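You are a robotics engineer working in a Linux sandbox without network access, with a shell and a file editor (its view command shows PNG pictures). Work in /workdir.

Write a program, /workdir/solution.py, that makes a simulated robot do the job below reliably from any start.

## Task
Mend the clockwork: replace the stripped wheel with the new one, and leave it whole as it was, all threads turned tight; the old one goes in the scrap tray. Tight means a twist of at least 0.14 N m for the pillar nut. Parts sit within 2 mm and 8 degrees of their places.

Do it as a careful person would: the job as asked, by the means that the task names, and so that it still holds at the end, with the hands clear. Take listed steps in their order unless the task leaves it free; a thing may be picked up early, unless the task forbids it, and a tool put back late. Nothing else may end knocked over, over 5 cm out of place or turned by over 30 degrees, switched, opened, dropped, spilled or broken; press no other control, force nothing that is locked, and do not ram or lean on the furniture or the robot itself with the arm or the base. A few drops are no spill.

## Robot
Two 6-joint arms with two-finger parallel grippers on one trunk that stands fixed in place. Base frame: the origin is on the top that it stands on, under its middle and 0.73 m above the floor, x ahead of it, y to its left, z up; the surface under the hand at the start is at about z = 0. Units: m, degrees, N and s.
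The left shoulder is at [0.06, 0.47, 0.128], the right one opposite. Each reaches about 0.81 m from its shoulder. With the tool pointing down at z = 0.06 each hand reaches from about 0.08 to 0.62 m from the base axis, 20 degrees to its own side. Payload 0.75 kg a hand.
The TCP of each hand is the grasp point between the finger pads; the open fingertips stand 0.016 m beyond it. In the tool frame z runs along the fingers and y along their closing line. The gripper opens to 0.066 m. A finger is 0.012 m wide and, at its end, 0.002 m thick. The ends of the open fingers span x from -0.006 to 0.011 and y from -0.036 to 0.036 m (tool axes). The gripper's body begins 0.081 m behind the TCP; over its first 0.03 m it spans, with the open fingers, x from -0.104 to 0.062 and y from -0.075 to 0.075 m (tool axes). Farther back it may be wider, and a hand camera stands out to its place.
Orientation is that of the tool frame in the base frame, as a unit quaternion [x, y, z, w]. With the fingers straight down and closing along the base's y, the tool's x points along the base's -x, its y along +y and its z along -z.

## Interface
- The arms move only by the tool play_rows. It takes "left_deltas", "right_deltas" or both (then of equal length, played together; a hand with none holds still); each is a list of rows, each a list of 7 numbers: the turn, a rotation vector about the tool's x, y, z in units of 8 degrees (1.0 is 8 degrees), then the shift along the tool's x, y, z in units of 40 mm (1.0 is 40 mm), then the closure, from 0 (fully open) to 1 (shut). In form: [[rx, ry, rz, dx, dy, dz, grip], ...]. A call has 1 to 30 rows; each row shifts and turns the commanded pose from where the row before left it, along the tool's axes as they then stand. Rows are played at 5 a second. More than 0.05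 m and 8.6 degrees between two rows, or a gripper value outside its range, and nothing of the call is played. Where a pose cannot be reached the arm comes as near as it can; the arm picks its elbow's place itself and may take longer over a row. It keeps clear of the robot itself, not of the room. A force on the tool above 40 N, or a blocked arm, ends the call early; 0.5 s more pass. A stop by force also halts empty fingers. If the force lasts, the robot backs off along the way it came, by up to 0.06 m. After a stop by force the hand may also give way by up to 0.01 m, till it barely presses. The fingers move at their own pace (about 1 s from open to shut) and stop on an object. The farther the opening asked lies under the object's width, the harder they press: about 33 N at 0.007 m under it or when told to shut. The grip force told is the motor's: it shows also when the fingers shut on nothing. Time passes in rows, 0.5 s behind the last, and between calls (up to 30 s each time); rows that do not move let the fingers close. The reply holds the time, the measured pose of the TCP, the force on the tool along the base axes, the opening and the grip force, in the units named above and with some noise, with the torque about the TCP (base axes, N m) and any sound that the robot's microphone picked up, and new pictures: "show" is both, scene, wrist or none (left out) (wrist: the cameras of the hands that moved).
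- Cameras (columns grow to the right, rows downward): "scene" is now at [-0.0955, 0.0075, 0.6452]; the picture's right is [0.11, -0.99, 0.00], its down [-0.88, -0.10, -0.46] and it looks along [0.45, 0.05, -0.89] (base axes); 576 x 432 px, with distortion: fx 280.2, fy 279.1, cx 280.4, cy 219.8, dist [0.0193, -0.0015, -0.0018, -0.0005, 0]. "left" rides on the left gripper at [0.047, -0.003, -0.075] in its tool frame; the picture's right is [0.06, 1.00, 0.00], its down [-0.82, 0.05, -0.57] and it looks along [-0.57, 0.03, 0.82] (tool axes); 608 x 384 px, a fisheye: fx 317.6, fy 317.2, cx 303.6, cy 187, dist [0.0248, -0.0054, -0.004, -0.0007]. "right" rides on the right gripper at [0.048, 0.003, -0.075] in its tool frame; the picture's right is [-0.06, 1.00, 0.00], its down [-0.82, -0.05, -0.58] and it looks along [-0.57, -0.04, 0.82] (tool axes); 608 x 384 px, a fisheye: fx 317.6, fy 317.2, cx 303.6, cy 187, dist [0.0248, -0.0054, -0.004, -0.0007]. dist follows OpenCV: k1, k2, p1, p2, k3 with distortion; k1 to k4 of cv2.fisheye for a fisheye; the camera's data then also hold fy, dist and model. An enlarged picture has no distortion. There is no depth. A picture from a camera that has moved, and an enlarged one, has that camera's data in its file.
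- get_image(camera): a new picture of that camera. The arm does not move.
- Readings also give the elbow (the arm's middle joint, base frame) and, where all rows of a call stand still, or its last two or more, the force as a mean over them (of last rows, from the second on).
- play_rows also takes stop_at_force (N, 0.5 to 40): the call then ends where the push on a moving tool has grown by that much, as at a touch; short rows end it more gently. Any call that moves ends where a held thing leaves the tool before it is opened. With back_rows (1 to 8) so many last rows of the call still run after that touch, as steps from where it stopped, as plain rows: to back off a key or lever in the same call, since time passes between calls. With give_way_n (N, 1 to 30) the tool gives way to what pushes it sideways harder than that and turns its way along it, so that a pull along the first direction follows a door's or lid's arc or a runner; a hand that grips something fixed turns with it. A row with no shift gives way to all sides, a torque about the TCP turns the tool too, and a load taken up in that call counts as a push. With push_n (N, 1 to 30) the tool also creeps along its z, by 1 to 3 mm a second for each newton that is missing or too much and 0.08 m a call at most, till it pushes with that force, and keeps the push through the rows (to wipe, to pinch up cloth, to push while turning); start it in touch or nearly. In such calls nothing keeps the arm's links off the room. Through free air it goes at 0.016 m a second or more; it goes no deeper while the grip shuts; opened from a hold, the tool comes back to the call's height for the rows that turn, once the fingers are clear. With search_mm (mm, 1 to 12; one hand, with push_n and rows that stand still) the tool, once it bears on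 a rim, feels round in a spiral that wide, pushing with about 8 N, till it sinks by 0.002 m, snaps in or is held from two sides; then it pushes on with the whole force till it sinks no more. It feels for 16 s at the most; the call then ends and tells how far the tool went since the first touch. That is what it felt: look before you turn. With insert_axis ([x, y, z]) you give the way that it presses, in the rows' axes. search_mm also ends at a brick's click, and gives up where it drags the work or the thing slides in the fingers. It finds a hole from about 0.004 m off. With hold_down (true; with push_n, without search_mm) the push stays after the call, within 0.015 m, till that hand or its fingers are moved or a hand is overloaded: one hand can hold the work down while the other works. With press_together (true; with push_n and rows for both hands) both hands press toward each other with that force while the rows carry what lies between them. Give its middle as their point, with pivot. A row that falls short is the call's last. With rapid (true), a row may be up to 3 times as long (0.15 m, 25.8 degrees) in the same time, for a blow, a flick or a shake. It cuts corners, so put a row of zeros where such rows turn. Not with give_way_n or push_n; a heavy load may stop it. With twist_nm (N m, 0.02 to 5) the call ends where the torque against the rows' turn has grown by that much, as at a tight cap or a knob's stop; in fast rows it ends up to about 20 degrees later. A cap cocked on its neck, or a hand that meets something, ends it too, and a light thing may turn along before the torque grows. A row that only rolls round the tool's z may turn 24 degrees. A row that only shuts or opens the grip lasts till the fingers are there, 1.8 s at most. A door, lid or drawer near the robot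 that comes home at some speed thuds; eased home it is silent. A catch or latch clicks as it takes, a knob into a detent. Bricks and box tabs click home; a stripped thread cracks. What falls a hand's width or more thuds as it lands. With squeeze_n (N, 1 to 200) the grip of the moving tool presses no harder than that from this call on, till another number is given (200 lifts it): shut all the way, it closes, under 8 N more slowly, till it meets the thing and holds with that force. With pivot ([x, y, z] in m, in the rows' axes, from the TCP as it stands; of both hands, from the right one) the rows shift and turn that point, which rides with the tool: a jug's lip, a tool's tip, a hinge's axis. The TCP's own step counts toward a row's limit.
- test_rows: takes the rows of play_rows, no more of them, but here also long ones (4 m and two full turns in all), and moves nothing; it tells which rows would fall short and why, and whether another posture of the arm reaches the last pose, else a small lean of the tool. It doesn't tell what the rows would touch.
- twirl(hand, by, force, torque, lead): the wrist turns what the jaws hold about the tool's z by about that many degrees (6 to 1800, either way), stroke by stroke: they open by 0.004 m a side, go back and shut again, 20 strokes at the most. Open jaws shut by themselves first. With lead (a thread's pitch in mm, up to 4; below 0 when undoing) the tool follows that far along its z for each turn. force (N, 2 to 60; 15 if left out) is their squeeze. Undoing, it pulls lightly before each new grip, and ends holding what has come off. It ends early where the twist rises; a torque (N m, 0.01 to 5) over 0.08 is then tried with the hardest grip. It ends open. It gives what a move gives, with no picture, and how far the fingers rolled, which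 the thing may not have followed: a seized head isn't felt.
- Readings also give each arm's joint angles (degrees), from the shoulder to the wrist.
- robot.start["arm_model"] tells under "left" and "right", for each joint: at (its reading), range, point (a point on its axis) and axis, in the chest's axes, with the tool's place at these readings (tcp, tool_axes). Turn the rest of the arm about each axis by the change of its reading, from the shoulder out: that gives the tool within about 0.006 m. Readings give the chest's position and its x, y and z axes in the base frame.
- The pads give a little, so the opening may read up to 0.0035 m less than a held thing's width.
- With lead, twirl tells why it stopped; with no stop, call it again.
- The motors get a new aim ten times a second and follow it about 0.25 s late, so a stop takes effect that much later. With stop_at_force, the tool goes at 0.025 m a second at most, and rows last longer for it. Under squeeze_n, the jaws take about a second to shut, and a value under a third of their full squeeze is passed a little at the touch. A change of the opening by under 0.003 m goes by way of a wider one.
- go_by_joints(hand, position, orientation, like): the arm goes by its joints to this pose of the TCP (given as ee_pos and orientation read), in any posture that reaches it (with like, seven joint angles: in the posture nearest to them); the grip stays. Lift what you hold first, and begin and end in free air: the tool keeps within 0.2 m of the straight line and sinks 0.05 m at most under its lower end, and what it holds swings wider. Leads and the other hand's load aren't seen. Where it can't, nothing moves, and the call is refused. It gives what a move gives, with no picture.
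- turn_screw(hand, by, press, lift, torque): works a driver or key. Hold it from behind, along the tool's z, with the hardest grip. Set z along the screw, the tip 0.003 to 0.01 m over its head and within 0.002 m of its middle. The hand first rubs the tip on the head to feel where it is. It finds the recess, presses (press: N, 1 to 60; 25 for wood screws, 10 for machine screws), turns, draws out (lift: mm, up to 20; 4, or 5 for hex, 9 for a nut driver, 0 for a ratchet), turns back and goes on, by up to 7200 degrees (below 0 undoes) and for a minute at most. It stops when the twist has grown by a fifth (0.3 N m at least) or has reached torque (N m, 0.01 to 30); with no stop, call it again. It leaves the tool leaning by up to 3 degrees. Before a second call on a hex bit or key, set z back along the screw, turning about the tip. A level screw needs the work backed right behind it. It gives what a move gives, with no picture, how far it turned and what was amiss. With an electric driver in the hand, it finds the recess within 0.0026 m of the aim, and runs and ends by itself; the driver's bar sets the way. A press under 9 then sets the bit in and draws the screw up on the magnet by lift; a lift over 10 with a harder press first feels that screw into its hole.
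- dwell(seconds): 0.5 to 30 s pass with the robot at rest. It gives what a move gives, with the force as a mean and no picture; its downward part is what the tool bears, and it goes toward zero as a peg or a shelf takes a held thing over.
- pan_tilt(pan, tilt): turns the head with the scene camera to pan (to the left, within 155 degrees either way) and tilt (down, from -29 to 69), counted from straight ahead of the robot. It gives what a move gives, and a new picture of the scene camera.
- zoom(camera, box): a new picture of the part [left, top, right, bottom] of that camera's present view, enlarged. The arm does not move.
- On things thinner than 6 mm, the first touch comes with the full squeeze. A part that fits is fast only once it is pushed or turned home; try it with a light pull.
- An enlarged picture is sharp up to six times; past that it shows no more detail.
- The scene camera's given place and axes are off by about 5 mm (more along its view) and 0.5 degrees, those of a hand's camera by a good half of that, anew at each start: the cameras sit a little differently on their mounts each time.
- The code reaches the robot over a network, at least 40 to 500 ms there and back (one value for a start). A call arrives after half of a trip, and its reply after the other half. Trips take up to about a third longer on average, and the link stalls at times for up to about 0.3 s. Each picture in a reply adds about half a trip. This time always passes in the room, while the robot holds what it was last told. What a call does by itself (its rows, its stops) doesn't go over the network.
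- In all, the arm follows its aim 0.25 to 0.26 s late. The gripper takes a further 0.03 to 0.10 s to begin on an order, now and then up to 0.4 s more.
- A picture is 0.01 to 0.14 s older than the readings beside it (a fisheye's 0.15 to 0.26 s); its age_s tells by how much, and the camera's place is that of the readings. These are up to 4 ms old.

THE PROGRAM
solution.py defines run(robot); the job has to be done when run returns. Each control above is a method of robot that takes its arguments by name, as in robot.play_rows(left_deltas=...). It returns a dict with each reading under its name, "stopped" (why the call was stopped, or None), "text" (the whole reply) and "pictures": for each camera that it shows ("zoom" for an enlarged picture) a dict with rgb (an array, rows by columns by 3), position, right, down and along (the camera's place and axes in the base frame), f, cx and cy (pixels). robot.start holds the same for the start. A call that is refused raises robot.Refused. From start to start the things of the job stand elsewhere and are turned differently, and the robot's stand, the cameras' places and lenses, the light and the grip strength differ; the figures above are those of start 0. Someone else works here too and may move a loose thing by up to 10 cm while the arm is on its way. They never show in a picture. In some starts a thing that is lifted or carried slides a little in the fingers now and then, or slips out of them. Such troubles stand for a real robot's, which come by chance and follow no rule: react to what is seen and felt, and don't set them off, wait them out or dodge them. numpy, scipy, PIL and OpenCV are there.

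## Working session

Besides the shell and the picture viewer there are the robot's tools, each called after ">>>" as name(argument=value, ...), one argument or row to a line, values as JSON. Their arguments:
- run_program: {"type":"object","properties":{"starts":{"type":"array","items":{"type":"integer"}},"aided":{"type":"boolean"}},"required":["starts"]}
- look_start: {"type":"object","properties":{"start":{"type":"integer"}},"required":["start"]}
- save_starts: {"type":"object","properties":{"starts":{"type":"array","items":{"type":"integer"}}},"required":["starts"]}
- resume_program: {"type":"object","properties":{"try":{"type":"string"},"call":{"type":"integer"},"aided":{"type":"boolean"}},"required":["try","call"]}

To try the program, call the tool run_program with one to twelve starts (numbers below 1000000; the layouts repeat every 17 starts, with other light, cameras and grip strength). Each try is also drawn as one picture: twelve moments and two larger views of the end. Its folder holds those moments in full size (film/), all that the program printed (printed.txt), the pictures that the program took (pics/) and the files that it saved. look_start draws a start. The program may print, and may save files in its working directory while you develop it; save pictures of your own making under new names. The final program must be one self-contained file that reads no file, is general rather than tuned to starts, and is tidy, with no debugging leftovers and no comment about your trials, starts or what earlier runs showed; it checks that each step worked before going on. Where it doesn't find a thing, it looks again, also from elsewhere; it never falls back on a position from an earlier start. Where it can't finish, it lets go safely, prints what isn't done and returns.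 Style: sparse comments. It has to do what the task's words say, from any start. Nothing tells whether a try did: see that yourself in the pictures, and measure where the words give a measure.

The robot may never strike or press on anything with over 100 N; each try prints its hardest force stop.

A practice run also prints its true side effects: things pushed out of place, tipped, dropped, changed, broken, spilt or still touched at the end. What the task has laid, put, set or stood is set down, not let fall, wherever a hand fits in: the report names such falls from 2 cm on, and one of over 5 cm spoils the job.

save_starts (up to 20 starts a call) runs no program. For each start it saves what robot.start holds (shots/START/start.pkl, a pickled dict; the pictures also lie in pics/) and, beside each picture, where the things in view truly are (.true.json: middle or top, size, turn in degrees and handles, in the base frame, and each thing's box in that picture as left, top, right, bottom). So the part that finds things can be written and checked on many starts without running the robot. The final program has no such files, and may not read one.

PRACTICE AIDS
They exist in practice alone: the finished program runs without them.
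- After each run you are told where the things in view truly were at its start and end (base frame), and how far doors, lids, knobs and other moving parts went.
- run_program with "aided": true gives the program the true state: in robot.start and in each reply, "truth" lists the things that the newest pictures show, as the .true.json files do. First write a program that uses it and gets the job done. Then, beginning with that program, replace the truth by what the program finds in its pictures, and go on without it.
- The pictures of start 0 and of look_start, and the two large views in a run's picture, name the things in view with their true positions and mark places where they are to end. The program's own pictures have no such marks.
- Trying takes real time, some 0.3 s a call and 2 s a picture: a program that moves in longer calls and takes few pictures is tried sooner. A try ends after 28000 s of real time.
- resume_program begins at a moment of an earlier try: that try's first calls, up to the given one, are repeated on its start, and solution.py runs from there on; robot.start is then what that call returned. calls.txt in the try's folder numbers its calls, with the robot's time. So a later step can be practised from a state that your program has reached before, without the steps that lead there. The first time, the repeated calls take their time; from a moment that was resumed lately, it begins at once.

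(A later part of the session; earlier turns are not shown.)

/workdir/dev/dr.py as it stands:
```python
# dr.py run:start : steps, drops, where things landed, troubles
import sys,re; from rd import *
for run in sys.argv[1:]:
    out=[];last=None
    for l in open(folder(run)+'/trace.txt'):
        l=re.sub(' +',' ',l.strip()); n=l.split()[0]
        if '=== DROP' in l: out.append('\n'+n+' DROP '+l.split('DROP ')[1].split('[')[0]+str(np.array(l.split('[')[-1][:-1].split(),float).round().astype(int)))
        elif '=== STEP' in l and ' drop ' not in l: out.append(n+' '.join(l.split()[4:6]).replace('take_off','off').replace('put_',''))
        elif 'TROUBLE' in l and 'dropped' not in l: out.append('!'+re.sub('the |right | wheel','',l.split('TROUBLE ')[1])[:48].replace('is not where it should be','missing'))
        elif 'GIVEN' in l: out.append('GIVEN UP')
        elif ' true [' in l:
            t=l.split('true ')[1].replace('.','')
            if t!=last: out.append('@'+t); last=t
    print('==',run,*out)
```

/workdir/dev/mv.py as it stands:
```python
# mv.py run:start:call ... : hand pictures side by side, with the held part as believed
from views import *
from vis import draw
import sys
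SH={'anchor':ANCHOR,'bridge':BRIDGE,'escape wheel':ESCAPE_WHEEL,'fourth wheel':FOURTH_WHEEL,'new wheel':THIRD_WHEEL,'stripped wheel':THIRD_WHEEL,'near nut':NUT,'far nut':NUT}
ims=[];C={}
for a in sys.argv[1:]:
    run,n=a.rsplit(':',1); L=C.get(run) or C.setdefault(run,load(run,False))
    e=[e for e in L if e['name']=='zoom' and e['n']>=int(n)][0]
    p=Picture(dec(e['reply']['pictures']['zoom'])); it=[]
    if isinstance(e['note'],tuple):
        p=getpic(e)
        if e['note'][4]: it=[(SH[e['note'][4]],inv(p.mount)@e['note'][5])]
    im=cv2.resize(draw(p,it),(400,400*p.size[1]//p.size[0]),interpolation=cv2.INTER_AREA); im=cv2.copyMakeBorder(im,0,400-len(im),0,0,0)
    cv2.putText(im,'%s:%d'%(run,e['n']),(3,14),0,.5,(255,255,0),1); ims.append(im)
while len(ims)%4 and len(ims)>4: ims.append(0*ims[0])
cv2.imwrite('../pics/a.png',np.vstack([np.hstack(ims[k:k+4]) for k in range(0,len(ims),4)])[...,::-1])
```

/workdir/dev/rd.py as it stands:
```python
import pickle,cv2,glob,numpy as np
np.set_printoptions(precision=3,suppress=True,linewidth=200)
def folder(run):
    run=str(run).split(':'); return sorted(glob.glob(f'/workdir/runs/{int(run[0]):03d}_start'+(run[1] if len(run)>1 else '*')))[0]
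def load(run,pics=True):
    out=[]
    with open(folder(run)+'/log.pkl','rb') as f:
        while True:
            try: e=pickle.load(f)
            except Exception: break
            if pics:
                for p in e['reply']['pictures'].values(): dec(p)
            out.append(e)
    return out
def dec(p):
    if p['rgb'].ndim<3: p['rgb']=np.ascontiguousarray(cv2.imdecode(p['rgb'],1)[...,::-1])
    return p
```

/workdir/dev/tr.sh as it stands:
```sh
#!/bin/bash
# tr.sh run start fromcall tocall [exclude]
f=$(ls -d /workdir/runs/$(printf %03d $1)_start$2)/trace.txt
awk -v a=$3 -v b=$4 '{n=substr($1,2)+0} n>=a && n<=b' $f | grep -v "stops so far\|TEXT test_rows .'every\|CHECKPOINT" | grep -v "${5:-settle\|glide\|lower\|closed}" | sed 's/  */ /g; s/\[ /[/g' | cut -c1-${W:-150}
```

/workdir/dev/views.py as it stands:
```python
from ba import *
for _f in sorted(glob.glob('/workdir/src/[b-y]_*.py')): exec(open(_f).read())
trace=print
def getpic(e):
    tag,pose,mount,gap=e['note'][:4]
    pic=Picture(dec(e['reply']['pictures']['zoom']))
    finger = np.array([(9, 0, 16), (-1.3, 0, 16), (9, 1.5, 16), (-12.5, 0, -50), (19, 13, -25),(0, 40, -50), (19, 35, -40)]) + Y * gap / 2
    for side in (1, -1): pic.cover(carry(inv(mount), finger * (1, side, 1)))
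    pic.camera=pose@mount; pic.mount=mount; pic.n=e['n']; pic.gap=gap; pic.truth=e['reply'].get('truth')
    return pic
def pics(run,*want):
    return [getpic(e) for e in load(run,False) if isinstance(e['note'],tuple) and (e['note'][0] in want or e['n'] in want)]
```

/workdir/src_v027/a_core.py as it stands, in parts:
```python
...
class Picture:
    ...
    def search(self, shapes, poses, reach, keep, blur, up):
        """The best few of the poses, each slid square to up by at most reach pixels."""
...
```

```bash
cd /workdir/dev; W=170 ./tr.sh 27 60 284 372 "TRUE|glide|settle|lower|true" | head -60; python3 mv.py 27:60:289 27:60:293 27:60:297 27:60:311 27:60:333 27:60:338 27:60:341 27:60:352
```

```text
[284] true [101. -116. 8.] 90
[284] hunt anchor [105.75 -120.03 12. ] 0.52 [105.09 -121.59 15.77] 89.88 -179.90
[285] true [101. -116. 8.] 90
[285] hunt anchor [158.17 -193.47 12. ] 0.06 [154.34 -192.53 17.81] 152.93 -9.59
[286] true [101. -116. 8.] 90
[286] hunt anchor [291.4 -140.91 12. ] 0.25 [292.16 -116.56 17.19] 131.82 10.30
[286] === STEP 7 take anchor
[287] easiest 0 [107.35 -119.33 108. ] 90.00 0.00 88.44
[289] glide [112.51 -126.2 106.23] 88.20 [0.65 -0.32 -0.58 -0.12 -0.25 -0.08] [1. 1. -1. -1. -1. -1.]
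[290] true [101. -116. 8.] 90
[290] hunt anchor [107.35 -122.93 8.84] 0.66 [101.78 -121.91 8.65] 90.08 0.20
[291] easiest 30 [117.73 -123.42 17.65] 0.20 0.00 29.45
[293] glide [115.36 -123.11 69.9 ] 0.87 [0.02 0.04 -0.36 -0.23 0.03 0.8 ] [-1. 1. 1. -1. -1. 1.]
[294] see anchor 0.31 [-0.71 2.64 0.09 10.73 -0.95 -0.83] [80.42 -120.91 4.78] 89.17 89.01
[294] settle [1.67 1.61 -25.64 -0.87 -0.05 -1.57] 2.32 [0.29 -0.6 -0.48 -0.08 0.01 0.36] 3.40
[295] settle [-0.97 -0. -9.46 0.32 0.35 0.21] 0.97 [0.29 -0.62 -0.48 -0.03 0.07 0.29] 1.50
[296] settle [0.84 0.23 -1.51 0.08 0.02 -0.1 ] 0.87 [0.29 -0.63 -0.48 -0.07 0.05 0.34] 3.40
[297] see anchor 0.36 [0.86 -0.75 -1.36 13.18 0.12 0.75] [81.28 -121.66 3.43] 89.38 89.82
[298] settle [1.82 0.01 -22.8 0.08 0.02 0.49] 1.82 [0.29 -0.63 -0.48 -0.07 0.05 0.34] 2.50
[299] settle [-0.07 -1.17 -7.61 -0.04 0.05 -0.02] 1.17 [0.28 -0.65 -0.38 -0.07 -0.01 0.34] 4.10
[300] settle [-0.03 -0.77 -2.14 -0.03 0.08 0.12] 0.77 [0.28 -0.64 -0.32 -0.08 -0.06 0.32] 3.20
[301] settle [-1.16 -1.08 -1.07 -0.26 0.32 -0.1 ] 1.59 [0.28 -0.64 -0.25 -0.01 -0.09 0.33] 1.30
[302] settle [1.01 -1.18 -1.05 -0.38 -0.15 0.01] 1.56 [0.28 -0.64 -0.25 -0.09 0.03 0.36] 0.20
[303] settle [-0.88 1.56 -0.74 0.31 0.31 0.01] 1.80 [0.28 -0.64 -0.25 0.01 -0.05 0.3 ] -0.90
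[304] settle [-0.48 0.59 -1.13 0.08 0.2 0.13] 0.76 [0.28 -0.64 -0.25 0.06 -0.13 0.23] 0.30
[305] lower [-0.5 0.98 -4.64 0.09 0.21 0.13] 2.50 2.49 3.50
[306] lower [-0.34 0.05 -2.64 -0.03 0.21 0.14] 2.50 2.00 2.50
[307] lower [-0.26 0.09 -0.76 0.09 0.22 0.15] 2.50 1.88 2.80
[309] closed anchor 3.50
[312] held anchor 0.32 [0.69 -0.05 -0.44 -0.01 0.3 1.96] 0.48 [1.05 -0.14 -1.96 -7.82 2.29 0.15] 3.50
[312] === STEP 8 put_away anchor
[313] easiest 1 [185.18 -255.95 33.94] 30.00 42.00 29.97
[314] glide [162.82 -273.28 77.17] 28.49 [0.54 1.11 0.3 -1.65 -0.49 2.15] [-1. 1. 1. -1. -1. 1.]
[315] held anchor 0.52 [0.04 -0.13 0.06 0.01 -0.02 -0.26] 0.52 [-0. -0.16 0.2 0.06 -0.08 -0.29] 3.50
[315] bare [-0.25 -0.24 -0.23 -0.23 -0.22 -0.22 -0.22] 534
[315] settle [21.98 17.09 -36.42 -1.52 1.22 1.35] 27.84 [0.3 -0.12 -0.1 -0.42 -0.3 0.73] 3.50
[316] settle [1.76 0.69 -33.54 0.07 -0.5 -0.31] 1.89 [0.33 -0.21 -0.2 -0.33 -0.12 0.69] -1.00
[317] settle [-0.59 -0.86 -17.73 -0.16 -0.04 0.15] 1.04 [0.33 -0.26 -0.17 -0.42 -0.02 0.73] 3.50
[318] settle [-0.3 -2.12 -4.67 -0.41 -0.13 -0.42] 2.14 [0.33 -0.27 -0.17 -0.26 0.17 0.69] 3.30
[319] settle [0.42 -0.24 -1.15 0.03 -0.56 0.09] 0.48 [0.33 -0.19 -0.17 -0.24 0.17 0.6 ] 2.80
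[320] lower [-0.66 0.92 -5.18 -0.04 -0.4 0.1 ] 2.50 2.98 2.70
[321] lower [0.39 0.99 -2.39 -0.01 -0.89 0.32] 2.50 2.79 1.80
[322] lower [-0.42 1.59 0.4 -0.2 -1.18 0.63] 2.50 2.78 0.50
[323] lower [-1.51 0.1 1.53 -0.38 -0.93 0.82] 2.50 1.13 9.10
[323] set down anchor [169.34 -265.46 -0.97]
[327] glide [120.04 -286.71 318.95] 72.30 [0.49 0.04 -0.83 0.03 -0.01 0.14] [-1. 1. -1. 1. 1. -1.]
[330] true [190. -261. 8.] 90
[330] hunt anchor [196.97 -263.83 12. ] 0.62 [187.34 -265.3 13.77] 90.37 34.97
[330] === STEP 9 take anchor
[331] easiest 0 [189.75 -263.93 108. ] 90.00 0.00 104.80
[333] glide [188.22 -264.03 112.57] 88.33 [0.32 -0.25 0.51 -0.28 -0.84 0.12] [-1. 1. 1. -1. -1. -1.]
[334] true [190. -261. 8.] 90
[334] hunt anchor [189.75 -267.53 8.51] 0.63 [190.66 -268.34 6.89] 90.67 34.40
[335] easiest 30 [202.09 -256.86 16.71] 34.40 0.00 28.51
[337] glide [202.4 -255.07 68.37] 34.63 [0.33 -0.04 0.17 -0.32 -0.32 0.86] [-1. 1. 1. -1. -1. 1.]
[338] see anchor 0.40 [-0.13 -0.81 1.4 3.08 1.18 1.6 ] [171.75 -278.35 5.5 ] 89.87 126.12
[338] settle [-1.12 -2.05 -23.74 -0.81 0.46 1.38] 2.34 [0.53 -0.6 -0.09 -0.2 -0.3 0.52] 2.70
[339] settle [-0.58 -1.03 -8.91 -0.2 0.09 0.11] 1.18 [0.53 -0.58 -0.04 -0.22 -0.32 0.52] 3.00
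[340] settle [-0.6 -0.33 -2.09 -0.01 -0.08 -0.08] 0.68 [0.53 -0.6 0.02 -0.25 -0.37 0.61] 3.50
[341] see anchor 0.37 [-0.1 -0.18 0.8 -0.45 0.52 -0.17] [171.65 -278.52 6.3 ] 90.55 125.40
```

View /workdir/pics/a.png

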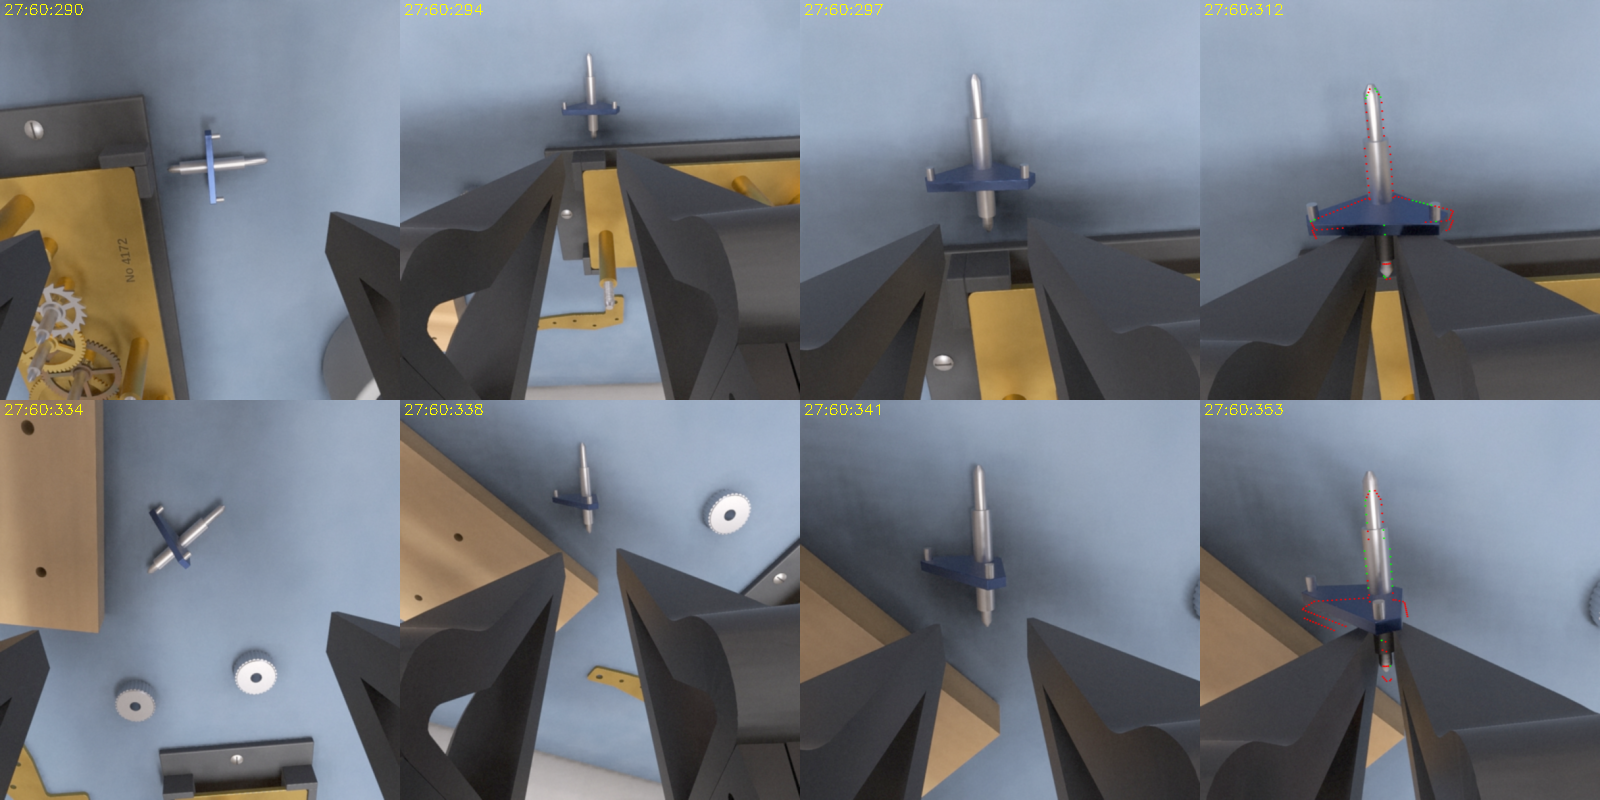

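```bash
cd /workdir/dev; for r in "415 432" "576 600" "903 920" "927 955"; do W=150 ./tr.sh 27 60 $r "TRUE|glide|settle|lower|oblong" | head -12; echo; done; W=150 ./tr.sh 27 65 376 382 "TRUE|glide|settle|lower|oblong" | head; W=150 ./tr.sh 27 65 567 590 "TRUE|glide|settle|lower|oblong" | head -12
```

```text
[415] true [186. -246. 8.] 90
[415] hunt anchor [168.99 -75.55 40. ] 0.25 [171.3 -32.69 40.76] 85.51 143.07
[415] === STEP 13 take anchor
[416] easiest 0 [188.04 -250.57 108. ] 90.00 0.00 104.80
[418] glide [187.95 -250.88 110.93] 88.38 [0.07 -0.17 0.31 -0.12 -0.56 0.25] [-1. 1. 1. -1. -1. -1.]
[419] true [186. -246. 8.] 90
[419] hunt anchor [188.04 -254.17 8.26] 0.52 [186.75 -255.79 13.62] 91.63 -19.36
[420] easiest 105 [193.61 -262.7 26.81] 160.64 0.00 23.61
[422] glide [194.68 -261.16 80.38] 160.25 [0.27 0.06 0.52 -0.16 -0.9 0.2 ] [-1. 1. 1. -1. -1. 1.]
[423] see anchor 0.27 [4.75 -0.13 -0.2 -4.19 0.44 0.61] [170.64 -253.08 14.55] 90.67 -110.66
[423] settle [3.65 -1.49 -27.24 -0.45 0.55 0.92] 3.94 [0.43 -0.51 0.09 -0.34 -0.59 0.56] 4.10
[424] settle [-0.27 0.66 -26.64 -0.5 0.54 0.11] 0.71 [0.4 -0.51 0.09 -0.22 -0.59 0.44] 0.20

[576] true [341. -412. 8.] 80
[576] hunt anchor [340.02 -423.54 12. ] 0.67 [343.78 -420.82 7.34] 80.11 91.40
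[576] === STEP 20 take anchor
[577] easiest 0 [343.64 -417.09 108. ] 90.00 0.00 27.36
[579] glide [336.5 -411.88 108.89] 89.34 [0.17 0.15 -0.16 -0.03 -1.05 0.22] [-1. 1. -1. 1. -1. -1.]
[580] true [341. -412. 8.] 80
[580] hunt anchor [343.64 -420.69 7.54] 0.50 [342.9 -423.45 14.46] 74.50 86.24
[581] easiest 20 [339.96 -405.4 30.82] 86.24 12.00 19.23
[583] glide [342.58 -397.8 82.32] 85.83 [0.5 -0.07 0.87 -0.52 -1.26 1.07] [-1. 1. 1. -1. -1. 1.]
[584] see anchor 0.25 [0.08 1.07 -0.37 -3.3 -10.93 -2.78] [337.54 -442.27 9.67] 77.09 -114.37
[584] settle [-2.24 -0.65 -27.94 0.5 0.42 0.45] 2.33 [0.34 -0.54 0.39 -0.28 -1.01 0.56] 2.80
[585] settle [0.16 0.41 -11.42 0.72 0.27 0.46] 0.44 [0.34 -0.57 0.38 -0.23 -1.02 0.39] 2.20

[903] true [348. -424. 8.] 90
[903] hunt anchor [167.98 -74.73 40. ] 0.28 [164.77 -32.39 33.33] 150.85 111.42
[903] === STEP 32 take anchor
[904] easiest 1 [347.85 -430.84 108. ] 160.00 0.00 35.10
[906] glide [338.35 -421.84 107.76] 159.60 [0.13 0.59 -0.32 -0.42 -1.33 0.13] [-1. 1. -1. 1. -1. -1.]
[907] true [348. -424. 8.] 90
[907] hunt anchor [351.24 -432.07 7.96] 0.52 [349.51 -433.46 8.56] 87.52 87.54
[908] easiest 25 [349.83 -416.37 25.89] 87.54 6.00 19.81
[910] glide [351.72 -415.37 78.29] 87.54 [0.82 0.86 0.32 -0.51 -1.09 1.24] [-1. 1. 1. -1. -1. 1.]
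[911] see anchor 0.29 [-2.28 1.12 0.13 -0.38 4.7 0.3 ] [345.92 -453.12 12.04] 88.09 -2.66
[911] settle [-4.39 2.92 -26.76 0.22 0.93 0.12] 5.27 [0.49 0.17 0.09 -0.33 -1.06 0.47] 3.50
[912] settle [1.67 -0.45 -26.52 -0.59 -0.61 -0.24] 1.73 [0.49 0.17 0.09 -0.35 -1.17 0.53] -1.80

[927] true [348. -424. 8.] 90
[927] hunt anchor [168.52 -75.17 40. ] 0.28 [165.35 -37.53 27.19] 145.62 93.92
[927] === STEP 33 take anchor
[928] easiest 0 [348.06 -430.8 108. ] 160.00 0.00 34.89
[930] glide [341.17 -422.45 109.39] 158.92 [-0.01 0.62 -0.2 -0.14 -1.25 0.03] [-1. 1. -1. 1. -1. -1.]
[931] true [348. -424. 8.] 90
[931] hunt anchor [351.44 -432.03 7.96] 0.51 [349.11 -433.68 8.23] 87.88 87.36
[932] easiest 120 [349.62 -420.92 26.43] -92.64 18.00 18.73
[935] glide [351.56 -410.18 77.04] -93.08 [0.4 0.91 0.34 -0.62 -0.81 1.34] [-1. 1. 1. -1. -1. 1.]
[936] see anchor 0.31 [-0.41 4.02 0.47 1.9 2.72 1.77] [347.66 -450.43 12.21] 86.07 -1.50
[936] settle [-3.42 1.41 -24.38 0.4 1.08 2.06] 3.70 [0.15 0.18 0.13 -0.37 -0.9 0.67] 2.00
[937] settle [0.32 -0.41 -23.77 -0.18 -0.71 0.11] 0.52 [0.15 0.18 0.13 -0.43 -0.93 0.7 ] -2.30

[376] true [390. -370. 8.] 81
[376] hunt anchor [383.68 -383.92 12. ] 0.68 [383.86 -375.06 17.15] 86.77 47.13
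[376] === STEP 14 take anchor
[377] glide [173.1 -43.2 123. ] -89.48 [0.35 -0.64 -0.89 -0.05 -0.22 -0.25] [1. 1. -1. 1. -1. -1.]
[378] fix 0.63 [-4.34 -14.73 -3.59 -1.49 -2.69 -0.11]
[378] TROUBLE the left hand cannot get there
[378] TRUE new wheel [38. -196. 21.] [0. 41.] 18.00 0
[378] TRUE fourth wheel [181. -106. 40.] [19. 60.] -90.00 0
[378] TRUE escape wheel [172. -124. 40.] [19. 61.] -90.00 1
[378] TRUE blue anchor [390. -370. 8.] [-11. 27.] -30.00 81
[567] oblong scrap tray 0.65 [35.34 117.73 -5.14] 155.21 0.75
[567] filled 0.03 0.59
[567] === STEP 24 take anchor
[568] easiest 0 [189.89 -91.89 108. ] 220.00 0.00 74.69
[570] glide [188.87 -97.63 104.57] 220.37 [0.43 -0.72 -0.13 -0.01 -0.43 -0.23] [1. 1. -1. -1. -1. -1.]
[571] true [390. -370. 8.] 81
[571] hunt anchor [192.64 -89.58 40.61] 0.38 [204.57 -84.07 21.31] 0.32 96.50
[572] easiest 1 [200.44 -84.09 44.06] 36.80 11.84 26.73
[574] glide [191.64 -86.65 96.97] 37.28 [0.12 -0.84 0.82 -0.18 -0.84 0.65] [1. 1. 1. -1. -1. 1.]
[575] see anchor 0.20 [-4.45 12.14 0.1 0.88 -2.27 -1.04] [195.86 -72.31 0.76] 2.37 -96.24
[575] TROUBLE the anchor is not where it should be
[575] TRUE new wheel [38. -196. 21.] [0. 41.] 18.00 0
```

```bash
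cd /workdir/dev; python3 dr.py 27:58 27:59 27:61 27:66 27:67 | cut -c1-1500
```

```text
== 27:58 @[ 167 -152 21] 0 [17]off far [106]away far [122]off near [212]away near [228]off bridge [250]away bridge [265]off anchor [290]away anchor [314]off escape [336]away escape [359]off fourth [381]away fourth [403]off stripped [426]away stripped [448]back new [493]back fourth 
[512] DROP fourth wheel [-114 -237   47] @[ 54 -162 33] 25 [522]take fourth [546]away fourth [569]back fourth [611]back escape 
[633] DROP escape wheel [-118 -194  105] @[ 52 -126 29] 0 [643]take escape [666]away escape [695]back escape [744]back anchor 
[771] DROP anchor [-161 -198  103] @[ 15 -60 8] 90 [790]take anchor !anchor missing @[ 15 -50 8] 81 [840]take anchor !left hand cannot get there [882]off escape [906]away escape [930]off fourth [952]away fourth [974]off new [994]away new [1025]take anchor !anchor missing [1079]take anchor [1107]away anchor !something lies on spot [1143]away anchor !something lies on spot [1178]away anchor !something lies on spot [1213]away anchor !something lies on spot [1248]away anchor !something lies on spot [1283]away anchor !something lies on spot [1318]away anchor !something lies on spot [1353]away anchor !something lies on spot [1388]away anchor !something lies on spot [1423]away anchor !something lies on spot
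== 27:59 @[ 74 -99 21] 0 [14]off far [98]away far [113]off near [189]away near [206]off bridge [228]away bridge 
[230] DROP bridge [  4 -46  93] @[218 -3 12] 25 [240]take bridge !bridge missing [269]take bridge [298]away bridge !stopped in row 4 (hand): held thing left tool; c @[215 -10 13] 28 [308]take bridge [336]away bridge [355]off anchor [376]away anchor [398]off escape [418]away escape 
[420] DROP escape wheel [  1 -41 103] @[193 -28 30] 60 [447]take escape [472]away escape !something is in way of hand [593]away escape !stopped in row 3 (hand): force on tool passed it [756]away escape @[ 366 -300 11] 60 [779]take escape [803]away escape @[ 342 -345 11] 60 [825]take escape [846]away escape @[ 271 -315 11] 60 [869]take escape [894]away escape [924]off fourth [948]away fourth [975]off stripped [999]away stripped [1020]back new [1062]back fourth [1101]back escape [1146]back anchor [1193]back bridge 
[1217] DROP bridge [ 40 -42  86] @[214 -43 20] 49 [1230]take bridge [1259]away bridge [1275]check_train bridge [1287]back bridge [1334]back near [1478]back far
== 27:61 @[ 275 -150 21] 0 [17]off far [96]away far [112]off near [212]away near [229]off bridge [251]away bridge !stopped in row 13 (hand): held thing left tool;  @[ 97 -77 21] 0 [263]take bridge [288]away bridge [304]off anchor [327]away anchor [355]off escape [374]away escape [401]off fourth 
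[420] DROP fourth wheel [  8 -23  59] @[134 1 44] 26 [430]take fourth [454]away fourth [472]off stripped [497]away stripped [518]back new [556]back fourth 
[576] DROP fourth wheel [ -35 -100  110] @[ -41 -148 14] 48 [590]take fourth [614]away fourth [636]back fourth [680]back escape [733]back anchor !anchor does not sit in its place [783]back anchor [828]back bridge [871]back near [1026]back far 
[1039] DROP far nut [  37 -155   18] @[ 158 -139 5] 0 [1049]back far [1170]check_anchor anchor
== 27:66 @[ 142 -199 21] 0 [18]off far [96]away far [113]off near [235]away near [252]off bridge [272]away bridge [286]off anchor [305]away anchor [324]off escape 
[341] DROP escape wheel [  0 -41  57] @[ 82 -173 11] 60 [357]take escape [381]away escape [405]off fourth [426]away fourth 
[428] DROP fourth wheel [ -80 -117  112] @[ 26 -210 30] 123 [444]take fourth [467]away fourth @[ 177 -267 14] 49 [485]take fourth [508]away fourth [534]off stripped [557]away stripped [579]back new !new missing @[ 129 -200 17] 37 [596]take new [620]away new 
[622] DROP new wheel [ -13 -152  103] @[ 78 -162 12] 125 [635]take new [657]away new @[ 133 -204 12] 125 [675]take new [698]away new @[ 175 -264 17] 37 [715]take new [738]away new [763]back new [802]back fourth [841]back escape [880]back anchor [925]back bridge [968]back near [1158]back far [1309]check_anchor anchor
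== 27:67 @[ 35 -94 21] 0 [15]off far [93]away far [108]off near [184]away near [202]off bridge [223]away bridge [238]off anchor [257]away anchor [280]off escape [303]away escape [324]off fourth 
[342] DROP fourth wheel [  9 -23  56] @[181 -56 40] 1 [352]take fourth [376]away fourth [411]off stripped [436]away stripped [457]back new [495]back fourth 
[517] DROP fourth wheel [ 12 -29 106] @[106 -91 12] 123 [531]take fourth [556]away fourth @[ 320 -175 14] 49 [575]take fourth [598]away fourth [620]back fourth [667]back escape [707]back anchor [753]back bridge [798]back near 
[814] DROP near nut [  98 -134   17] @[ 269 -170 5] 0 [824]back near [945]back far !stopped in row 7 (hand): held thing left tool; c @[ 214 -187 5] 0 [969]back far [1133]check_anchor anchor
```

```bash
cd /workdir/runs; for d in 02[3-7]_*; do grep -m3 "hunt new wheel" $d/trace.txt | awk '{print}' | python3 -c "
import sys,re
b=max(((float(m[1]),float(m[2])) for m in (re.search(r'\] (\d\.\d\d) \[.*\] (\S+) ',l) for l in sys.stdin) if m),default=None)
print(b,end=' ')"; done; echo; cd ../dev; for r in ../runs/0[12]*; do n=$(basename $r); python3 dr.py $((10#${n:0:3})):${n#*start} 2>/dev/null | grep -o -E "(DROP bridge[^@]*@\[[^]]*\] [0-9]+|[a-z]+ [a-z]+ \!stopped in row [0-9]+ \(hand\): held thing left[^@]*(@\[[^]]*\] [0-9]+)?)" | cut -c1-110 | sed "s/^/$n /; s/stopped in row [0-9]* (hand): held thing left//"; done
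```

```text
(0.34, 83.91) (0.45, 87.37) (0.83, 0.27) (0.41, 73.21) (0.27, 93.73) (0.93, 0.73) (0.2, 85.92) (0.24, 93.21) (0.22, 93.57) (0.96, 0.79) (0.24, 93.64) (0.23, 91.93) (0.22, 95.78) (0.85, 0.4) (0.95, 0.7) (0.93, 0.74) (0.39, 69.68) (0.35, 72.09) (0.33, 83.75) (0.21, 69.87) (0.43, 87.71) (0.94, 0.46) (0.44, 73.78) (0.26, 93.73) (0.95, 0.55) (0.88, 0.27) (0.24, 85.39) (0.95, 0.72) 
022_start37 DROP bridge [ -27 -158   92] @[ 145 -136 19] 22
022_start38 DROP bridge [ -9 -37  94] @[ 209 -116 21] 33
022_start39 DROP bridge [  7 -29  95] @[237 -52 12] 163
022_start45 DROP bridge [ -53 -207   94] @[ 119 -143 20] 0
024_start49 back near ! tool; c [928]back near [1088]back far !far nut missing [11
024_start54 away far ! tool;  [111]off near !something is in way of hand [193]off
025_start47 back near ! tool; c [2575]back near !near nut missing
026_start56 anchor anchor ! tool; c [831]set_anchor anchor !anchor stands askew
027_start59 DROP bridge [  4 -46  93] @[218 -3 12] 25
027_start59 away bridge ! tool; c @[215 -10 13] 28
027_start59 DROP bridge [ 40 -42  86] @[214 -43 20] 49
027_start61 away bridge ! tool;  @[ 97 -77 21] 0
027_start63 DROP bridge [ -8 -40  77] @[163 26 57] 1
027_start65 DROP bridge [ 113 -150   90] @[ 288 -233 8] 15
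027_start67 back far ! tool; c @[ 214 -187 5] 0grep: warning: stray \ before !
grep: warning: stray \ before !
grep: warning: stray \ before !
grep: warning: stray \ before !
grep: warning: stray \ before !
grep: warning: stray \ before !
grep: warning: stray \ before !
grep: warning: stray \ before !
grep: warning: stray \ before !
grep: warning: stray \ before !
grep: warning: stray \ before !
grep: warning: stray \ before !
grep: warning: stray \ before !
grep: warning: stray \ before !
grep: warning: stray \ before !
grep: warning: stray \ before !
grep: warning: stray \ before !
grep: warning: stray \ before !
grep: warning: stray \ before !
grep: warning: stray \ before !
grep: warning: stray \ before !
grep: warning: stray \ before !
grep: warning: stray \ before !
grep: warning: stray \ before !
grep: warning: stray \ before !
grep: warning: stray \ before !
grep: warning: stray \ before !
grep: warning: stray \ before !
grep: warning: stray \ before !
grep: warning: stray \ before !
grep: warning: stray \ before !
grep: warning: stray \ before !
grep: warning: stray \ before !
grep: warning: stray \ before !
grep: warning: stray \ before !
grep: warning: stray \ before !
grep: warning: stray \ before !
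grep: warning: stray \ before !
grep: warning: stray \ before !
grep: warning: stray \ before !
grep: warning: stray \ before !
grep: warning: stray \ before !
grep: warning: stray \ before !
grep: warning: stray \ before !
grep: warning: stray \ before !
grep: warning: stray \ before !
grep: warning: stray \ before !
grep: warning: stray \ before !
grep: warning: stray \ before !
grep: warning: stray \ before !
grep: warning: stray \ before !
grep: warning: stray \ before !
grep: warning: stray \ before !
grep: warning: stray \ before !
grep: warning: stray \ before !
grep: warning: stray \ before !
grep: warning: stray \ before !
grep: warning: stray \ before !
grep: warning: stray \ before !
grep: warning: stray \ before !
grep: warning: stray \ before !
grep: warning: stray \ before !
grep: warning: stray \ before !
grep: warning: stray \ before !
grep: warning: stray \ before !
grep: warning: stray \ before !
grep: warning: stray \ before !
grep: warning: stray \ before !
```

```bash
cd /workdir/dev; W=150 ./tr.sh 27 59 466 760 "TRUE|oblong|test_rows|true" | head -75
```

```text
[466] lower [0.85 1.04 -3.34 0.28 -0.24 -0.23] 2.50 3.77 0.60
[467] lower [0.38 -0.73 -0.92 0.03 -0.23 -0.31] 2.50 2.42 1.40
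[469] closed escape wheel 3.70
[472] held escape wheel 0.58 [-0.41 0.01 -0.11 0.05 0.18 0.86] 0.57 [-0.35 -0.01 -0.16 0.09 0.31 0.91] 3.70
[472] === STEP 16 put_away escape wheel
[473] easiest 1 [149.53 -220.1 48.3 ] 226.48 40.35 28.00
[474] glide [155.17 -218.13 108.78] 225.53 [-0.12 0.1 -0.57 1.58 0.69 -1.53] [1. 1. 1. -1. -1. 1.]
[475] held escape wheel 0.60 [-0.12 -0.09 0.15 -0.1 -0.34 -0.37] 0.61 [-0.43 -0.05 0.77 -0.28 -0.44 -0.49] 3.70
[475] see block 0.82 [-0.14 1.56 0.01 0.49 -0.13 0.12] [182.59 -214.7 0.01] 0.51 -14.44
[475] settle [-7.39 -0.54 -41.81 0.79 1.96 0.84] 7.41 [-0. -0.42 -0.79 0.26 0.69 0.11] 3.70
[476] settle [-1.08 -1.86 -45.73 -0.57 0.22 0.45] 2.15 [-0. -0.25 -0.79 0.5 0.74 -0.13] -2.30
[477] settle [-1.09 -1.82 -31.64 -0.73 0.05 0.63] 2.12 [-0. -0.27 -0.73 0.72 0.74 -0.37] 3.80
[478] settle [-0.88 -1.39 -15.82 -0.63 -0.19 0.47] 1.64 [0.01 -0.34 -0.74 0.96 0.87 -0.61] 2.50
[479] settle [-1.43 -1.94 -5.06 -0.56 -0.11 0.15] 2.41 [0.03 -0.36 -0.71 1.2 0.93 -0.85] 4.40
[480] settle [-1.31 -1.44 -1.4 -0.04 -0.16 0.2 ] 1.95 [0.03 -0.41 -0.71 1.3 0.92 -1.09] 2.40
[481] settle [-0.69 0.37 -0.14 0.43 -0.53 0.44] 0.78 [0.03 -0.41 -0.71 1.25 0.87 -1.14] -3.60
[482] held escape wheel 0.63 [-0.26 0.03 0.18 -0.19 -0.26 -0.12] 0.64 [-0.56 0.1 1.1 -0.29 -0. -0.32] 3.70
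[482] see block 0.84 [-1.15 -1.07 -0.61 0.14 0.12 -0.12] [181.44 -215.77 -0.61] 0.63 -14.56
[482] settle [-1.77 -0.59 -6.39 0.91 -0.43 0.35] 1.87 [0.03 -0.41 -0.71 1.25 0.87 -1.14] -3.60
[483] settle [-1.26 -1.76 -2.34 -0.37 -0.48 0.13] 2.16 [0.03 -0.45 -0.65 1.3 0.78 -1.3 ] 2.90
[484] settle [-1.88 -2.56 -2.17 -0.92 -0.5 -0.22] 3.17 [0.09 -0.45 -0.65 1.3 0.9 -1.3 ] 2.40
[485] settle [-2.81 -0.96 -0.55 -0.6 0.19 0.32] 2.97 [0.24 -0.49 -0.65 1.3 0.98 -1.3 ] 2.20
[486] settle [-2.25 -1. -0.79 -0.32 0.53 0.16] 2.46 [0.37 -0.49 -0.65 1.3 0.99 -1.3 ] -2.50
[487] settle [-0.43 -2.86 -3.78 -0.78 0.41 -0.53] 2.89 [0.37 -0.34 -0.65 1.3 1. -1.3 ] -0.90
[488] settle [-1.64 -0.12 0.12 0.1 0.42 -0.05] 1.64 [0.37 -0.42 -0.65 1.3 0.95 -1.3 ] -2.20
[489] settle [0.34 -1.96 -2.8 -0.68 0.17 -0.52] 1.98 [0.37 -0.26 -0.65 1.3 1. -1.3 ] -1.80
[490] settle [-1.11 -1.37 -0.24 -0.47 0.14 0.34] 1.76 [0.37 -0.37 -0.65 1.3 0.95 -1.3 ] -0.10
[491] settle [-0.99 -1.4 -1.64 -0.33 0.45 -0.36] 1.71 [0.37 -0.33 -0.65 1.3 0.95 -1.3 ] -2.10
[492] settle [-0.41 -1.25 -1. -0.35 0.27 -0.14] 1.31 [0.37 -0.33 -0.65 1.3 0.91 -1.3 ] -2.20
[493] lower [-0.7 -2.57 -11.83 -0.81 0.38 -0.17] 2.50 2.07 3.60
[494] lower [0.16 -4.13 -10.32 -1.08 0.69 -0.2 ] 2.50 1.50 3.50
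[495] lower [-0.66 -4.68 -9.47 -1.6 1.04 -0.34] 2.50 0.85 4.50
[496] lower [-0.87 -5.53 -9.37 -2.35 1.64 -0.9 ] 2.50 0.10 2.80
[497] lower [-1.22 -6.46 -9.22 -3.25 2.24 -0.77] 3.50 0.15 4.80
[498] lower [-1.57 -6.92 -9.14 -4.45 3.04 -1.12] 4.50 0.08 6.80
[499] lower [-3.18 -8.69 -9.01 -5.74 3.79 -1.26] 5.50 0.13 6.90
[499] inserted escape wheel 9.01
[499] TRUE new wheel [74. -99. 21.] [0. 41.] 154.00 0
[499] TRUE fourth wheel [180. -6. 40.] [19. 61.] -90.00 1
[499] TRUE escape wheel [164. -191. 38.] [17. 60.] -90.00 4
[499] TRUE stripped wheel [171. 15. 40.] [19. 61.] -90.00 0
[501] glide [147.85 -218.62 106.99] 226.29 [-0.33 0.17 -0.25 0.97 0.4 -1.05] [1. 1. 1. -1. -1. 1.]
[502] held escape wheel 0.45 [-0.62 -0.02 -0.01 0.02 0.08 -0.31] 0.52 [-1.23 -0.01 -0.67 0.07 -2.65 -0.41] 3.70
[502] see block 0.85 [0.83 1.24 0.54 0.2 -0.1 0.15] [182.27 -214.53 -0.07] 0.84 -14.40
[502] settle [1.32 -1.05 -39.36 -0.38 0.42 -0.08] 1.69 [0.07 -0.44 -0.54 1.16 0.63 -1.3 ] 4.20
[503] settle [1.01 1.18 -22.94 -0.22 0.52 0.03] 1.55 [0.07 -0.35 -0.64 1.18 0.67 -1.3 ] 0.90
[504] settle [-0.47 -0.63 -6.51 -0.33 0.27 0.07] 0.79 [0.02 -0.46 -0.7 1.3 0.65 -1.3 ] 3.10
[505] settle [-1.26 -1.51 -2.4 -0.21 0.29 0.38] 1.97 [0.02 -0.46 -0.7 1.3 0.65 -1.3 ] 3.40
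[506] settle [-1.3 -1.33 -2.38 -0.06 0.4 0.18] 1.86 [0.02 -0.46 -0.7 1.3 0.62 -1.3 ] 0.10
[507] settle [-1.33 -1.35 -2.37 0.08 0.46 0.12] 1.90 [0.02 -0.46 -0.7 1.3 0.57 -1.3 ] 0.00
[508] settle [-1.33 -1.25 -2.37 0.08 0.46 0.12] 1.83 [0.02 -0.46 -0.7 1.3 0.53 -1.3 ] 0.00
[509] settle [-1.33 -1.25 -2.37 0.08 0.46 0.12] 1.83 [0.02 -0.46 -0.7 1.3 0.49 -1.3 ] 0.70
[510] settle [-1.23 -1.25 -2.37 0.08 0.46 0.12] 1.75 [0.02 -0.46 -0.7 1.3 0.45 -1.3 ] 0.60
[511] settle [0.68 -1.58 -1.78 0.15 0.18 -0.45] 1.71 [0.02 -0.46 -0.7 1.3 0.58 -1.3 ] -1.40
[512] settle [-0.22 -2.23 -2.18 -0.11 0.03 -0.28] 2.25 [0.06 -0.46 -0.7 1.3 0.78 -1.3 ] -1.50
[513] held escape wheel 0.46 [-0.18 -0.03 0.07 0.04 -0.17 0.06] 0.55 [-0.52 0.06 -1.43 0.05 -3.19 -0.12] 3.70
[513] see block 0.85 [-0.79 -1.03 -0.47 -0.05 0.07 0.01] [181.48 -215.56 -0.54] 0.79 -14.39
[513] settle [-0.92 -3.23 -8.46 -0.08 -0.07 -0.25] 3.35 [0.06 -0.46 -0.7 1.3 0.78 -1.3 ] -1.50
[514] settle [-1.5 -1.85 -2.5 -0.54 -0.15 0.21] 2.38 [0.06 -0.54 -0.69 1.3 0.71 -1.3 ] 3.70
[515] settle [-0.7 -0.57 -1. -0.14 -0.22 -0.05] 0.90 [0.06 -0.51 -0.69 1.3 0.7 -1.3 ] -0.20
[516] settle [-0.95 -1.42 -1.64 -0.3 -0.12 -0.11] 1.71 [0.06 -0.51 -0.69 1.3 0.68 -1.3 ] -0.30
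[517] settle [-0.95 -1.52 -1.64 -0.3 -0.12 -0.11] 1.79 [0.06 -0.51 -0.69 1.3 0.67 -1.3 ] -0.20
[518] settle [-0.58 -1.14 -1.38 -0.26 -0.43 0.14] 1.28 [0.06 -0.51 -0.69 1.3 0.67 -1.3 ] -2.20
[519] settle [-0.66 -1.26 -1.51 -0.3 -0.33 0.16] 1.42 [0.06 -0.51 -0.69 1.3 0.63 -1.3 ] 0.30
[520] settle [-0.66 -1.36 -1.51 -0.3 -0.33 0.16] 1.51 [0.06 -0.51 -0.69 1.3 0.62 -1.3 ] -0.80
[521] settle [-0.66 -1.36 -1.61 -0.3 -0.33 0.16] 1.51 [0.06 -0.51 -0.69 1.3 0.62 -1.3 ] -0.80
[522] settle [-0.64 -1.56 -1.73 -0.41 -0.34 0.08] 1.68 [0.06 -0.51 -0.69 1.3 0.62 -1.3 ] -0.10
[523] settle [-0.63 -1.66 -1.73 -0.41 -0.34 0.08] 1.78 [0.06 -0.51 -0.69 1.3 0.62 -1.3 ] -0.20
[524] lower [-0.92 -3.05 -13.3 -0.84 -0.21 -0.05] 2.50 1.33 3.30
[525] lower [-1.38 -4.36 -11.99 -1.72 -0.16 0.03] 2.50 1.31 3.10
[526] lower [-1.69 -4.33 -10.98 -2.13 0.36 0.08] 2.50 1.01 3.30
[527] lower [-2.98 -4.25 -9.93 -2.91 0.69 0.26] 2.50 1.05 2.70
[528] lower [-2.75 -4.26 -9.61 -3.37 1.07 0.26] 2.50 0.32 3.40
[529] lower [-2.14 -5.08 -8.68 -4.09 1.47 0.19] 3.50 0.92 3.90
[530] lower [-2.27 -5.64 -8.73 -4.68 2.03 0.32] 2.50 -0.05 2.00
```

```bash
cd /workdir/dev; python3 - <<'E'
from rd import *
L={e['n']:e for e in load('27:59',False)}
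print(L[0]['reply']['arm_model']['right']['range'])
for n in (469,474,481,509,523,560,600,700):
    while 'right_joint angles' not in L[n]['reply']: n+=1
    print(n,L[n]['reply']['right_joint angles'])
E
W=170 ./tr.sh 27 59 593 760 "TRUE|oblong|test_rows|true|settle|lower|held|see " | tail -22;  W=170 ./tr.sh 27 59 735 752 "TRUE|oblong|test_rows|true" | tail -22
```

```text
[[-175.0, 175.0], [-104.0, 70.0], [0.0, 0.0], [2.0, 178.0], [-175.0, 175.0], [-105.0, 126.0], [-175.0, 175.0]]
469 [65.2, 30.4, 0.0, 81.5, 18.2, 73.9, -113.6]
474 [91.6, -25.5, 0.0, 148.7, -52.9, 38.0, -95.2]
481 [90.9, -19.1, 0.0, 153.3, -64.2, 30.1, -80.2]
509 [91.5, -19.4, 0.0, 153.7, -66.9, 30.3, -77.3]
523 [91.1, -18.4, 0.0, 154.7, -69.9, 28.7, -73.5]
560 [92.7, -16.5, 0.0, 156.6, -81.8, 29.9, -59.5]
600 [95.3, -18.2, 0.0, 156.3, -79.1, 33.1, -61.9]
700 [101.1, -23.9, 0.0, 157.0, -80.1, 41.9, -58.8]
[749] TROUBLE stopped in row 3 (right hand): the force on the tool passed its limit at 44 N (the readings are from after the stop); the commanded pose is now the measured
[749] TRUE new wheel [74. -99. 21.] [0. 41.] 154.00 0
[749] TRUE fourth wheel [180. -6. 40.] [19. 61.] -90.00 1
[749] TRUE escape wheel [162. -197. 30.] [9. 51.] -75.00 2
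[749] TRUE blue anchor [174. -145. 28.] [7. 50.] -91.00 10
[749] TRUE train bridge [302. -28. 2.] [0. 3.] -151.00 0
[749] TRUE pillar nut [302. -149. 5.] [0. 9.] -22.00 0
[749] TRUE pillar nut [263. -98. 5.] [0. 9.] 38.00 0
[749] TRUE stripped wheel [171. 15. 40.] [19. 61.] -90.00 0
[749] TRUE arbor block [185. -204. 9.] [0. 18.] -105.00 0
[749] TRUE scrap tray [88. 235. 11.] [0. 22.] -97.00 0
[751] glide [130.08 -290.14 316.83] 70.10 [-0.32 0.1 -0.98 0.01 0.29 -0.06] [-1. -1. -1. 1. 1. 1.]
[754] oblong frame 0.71 [168.27 2.56 -1.08] 0.40 0.29
[755] oblong block 0.85 [183.32 -216.16 1.89] -14.49 0.35
[756] oblong scrap tray 0.70 [85.91 226.39 -8.24] -6.59 1.57
[756] === STEP 18 put_away escape wheel
[757] easiest 544 [352.23 -312.64 38.59] 200.00 32.00 28.39
[758] glide [322.13 -318.18 86.54] 201.04 [0.28 0.39 -0.03 -2.06 0.05 2.13] [1. 1. 1. -1. -1. 1.]
[759] held escape wheel 0.29 [0.2 0.04 -0. 0.02 -0.09 0.05] 0.29 [-0.08 -0.01 0.24 13.99 -0.63 -7.6 ] 3.70
[759] bare [-0.26 -0.25 -0.25 -0.24 -0.23 -0.23 -0.22] 442
[759] settle [30.04 4.82 -41.15 -2.55 -0.51 -1. ] 30.43 [-0.03 -0.42 -0.45 0.32 -0.38 -0.33] 4.30
[760] settle [1.32 -1.46 -40.76 -0.85 -0.06 0.03] 1.97 [0.02 -0.37 -0.57 0.08 -0.14 -0.11] -1.10
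[740] settle [0.62 -0.77 -0.29 0.66 -0.28 0.02] 0.99 [-0.27 -1.24 -0.62 1.22 -1.35 -1.3 ] -0.50
[741] settle [0.08 -1.38 -1.2 0.31 -0.19 0.02] 1.38 [-0.27 -1.24 -0.62 1.3 -1.5 -1.3 ] 2.60
[742] settle [0.75 -1.14 -0.46 0.48 -0.14 -0.32] 1.36 [-0.27 -1.24 -0.6 1.3 -1.51 -1.3 ] -1.20
[743] settle [0.11 0.38 0.25 0.74 -0.42 0.03] 0.39 [-0.27 -1.24 -0.6 1.3 -1.39 -1.3 ] -3.60
[744] lower [-0.51 0.35 -10.19 0.67 -0.54 0.24] 2.50 2.45 4.80
[745] lower [-0.23 0.55 -6.56 0.77 -0.44 0.49] 2.50 3.64 4.50
[746] lower [0.3 -0.25 -4. 0.81 -0.54 0.45] 2.50 2.56 3.80
[747] lower [-0.54 -0.02 -1.19 0.88 -0.69 0.45] 2.50 2.80 4.80
[748] lower [0.19 -0.24 0.83 0.89 -0.92 0.33] 2.50 2.02 3.20
[749] TEXT play_rows ['stopped in row 3 (right hand): the force on the tool passed its limit at 44 N (the readings are from after the stop); the commanded pose is now the
[749] TROUBLE stopped in row 3 (right hand): the force on the tool passed its limit at 44 N (the readings are from after the stop); the commanded pose is now the measured
[749] TRUE new wheel [74. -99. 21.] [0. 41.] 154.00 0
[749] TRUE fourth wheel [180. -6. 40.] [19. 61.] -90.00 1
[749] TRUE escape wheel [162. -197. 30.] [9. 51.] -75.00 2
[749] TRUE blue anchor [174. -145. 28.] [7. 50.] -91.00 10
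[749] TRUE train bridge [302. -28. 2.] [0. 3.] -151.00 0
[749] TRUE pillar nut [302. -149. 5.] [0. 9.] -22.00 0
[749] TRUE pillar nut [263. -98. 5.] [0. 9.] 38.00 0
[749] TRUE stripped wheel [171. 15. 40.] [19. 61.] -90.00 0
[749] TRUE arbor block [185. -204. 9.] [0. 18.] -105.00 0
[749] TRUE scrap tray [88. 235. 11.] [0. 22.] -97.00 0
[751] glide [130.08 -290.14 316.83] 70.10 [-0.32 0.1 -0.98 0.01 0.29 -0.06] [-1. -1. -1. 1. 1. 1.]
```

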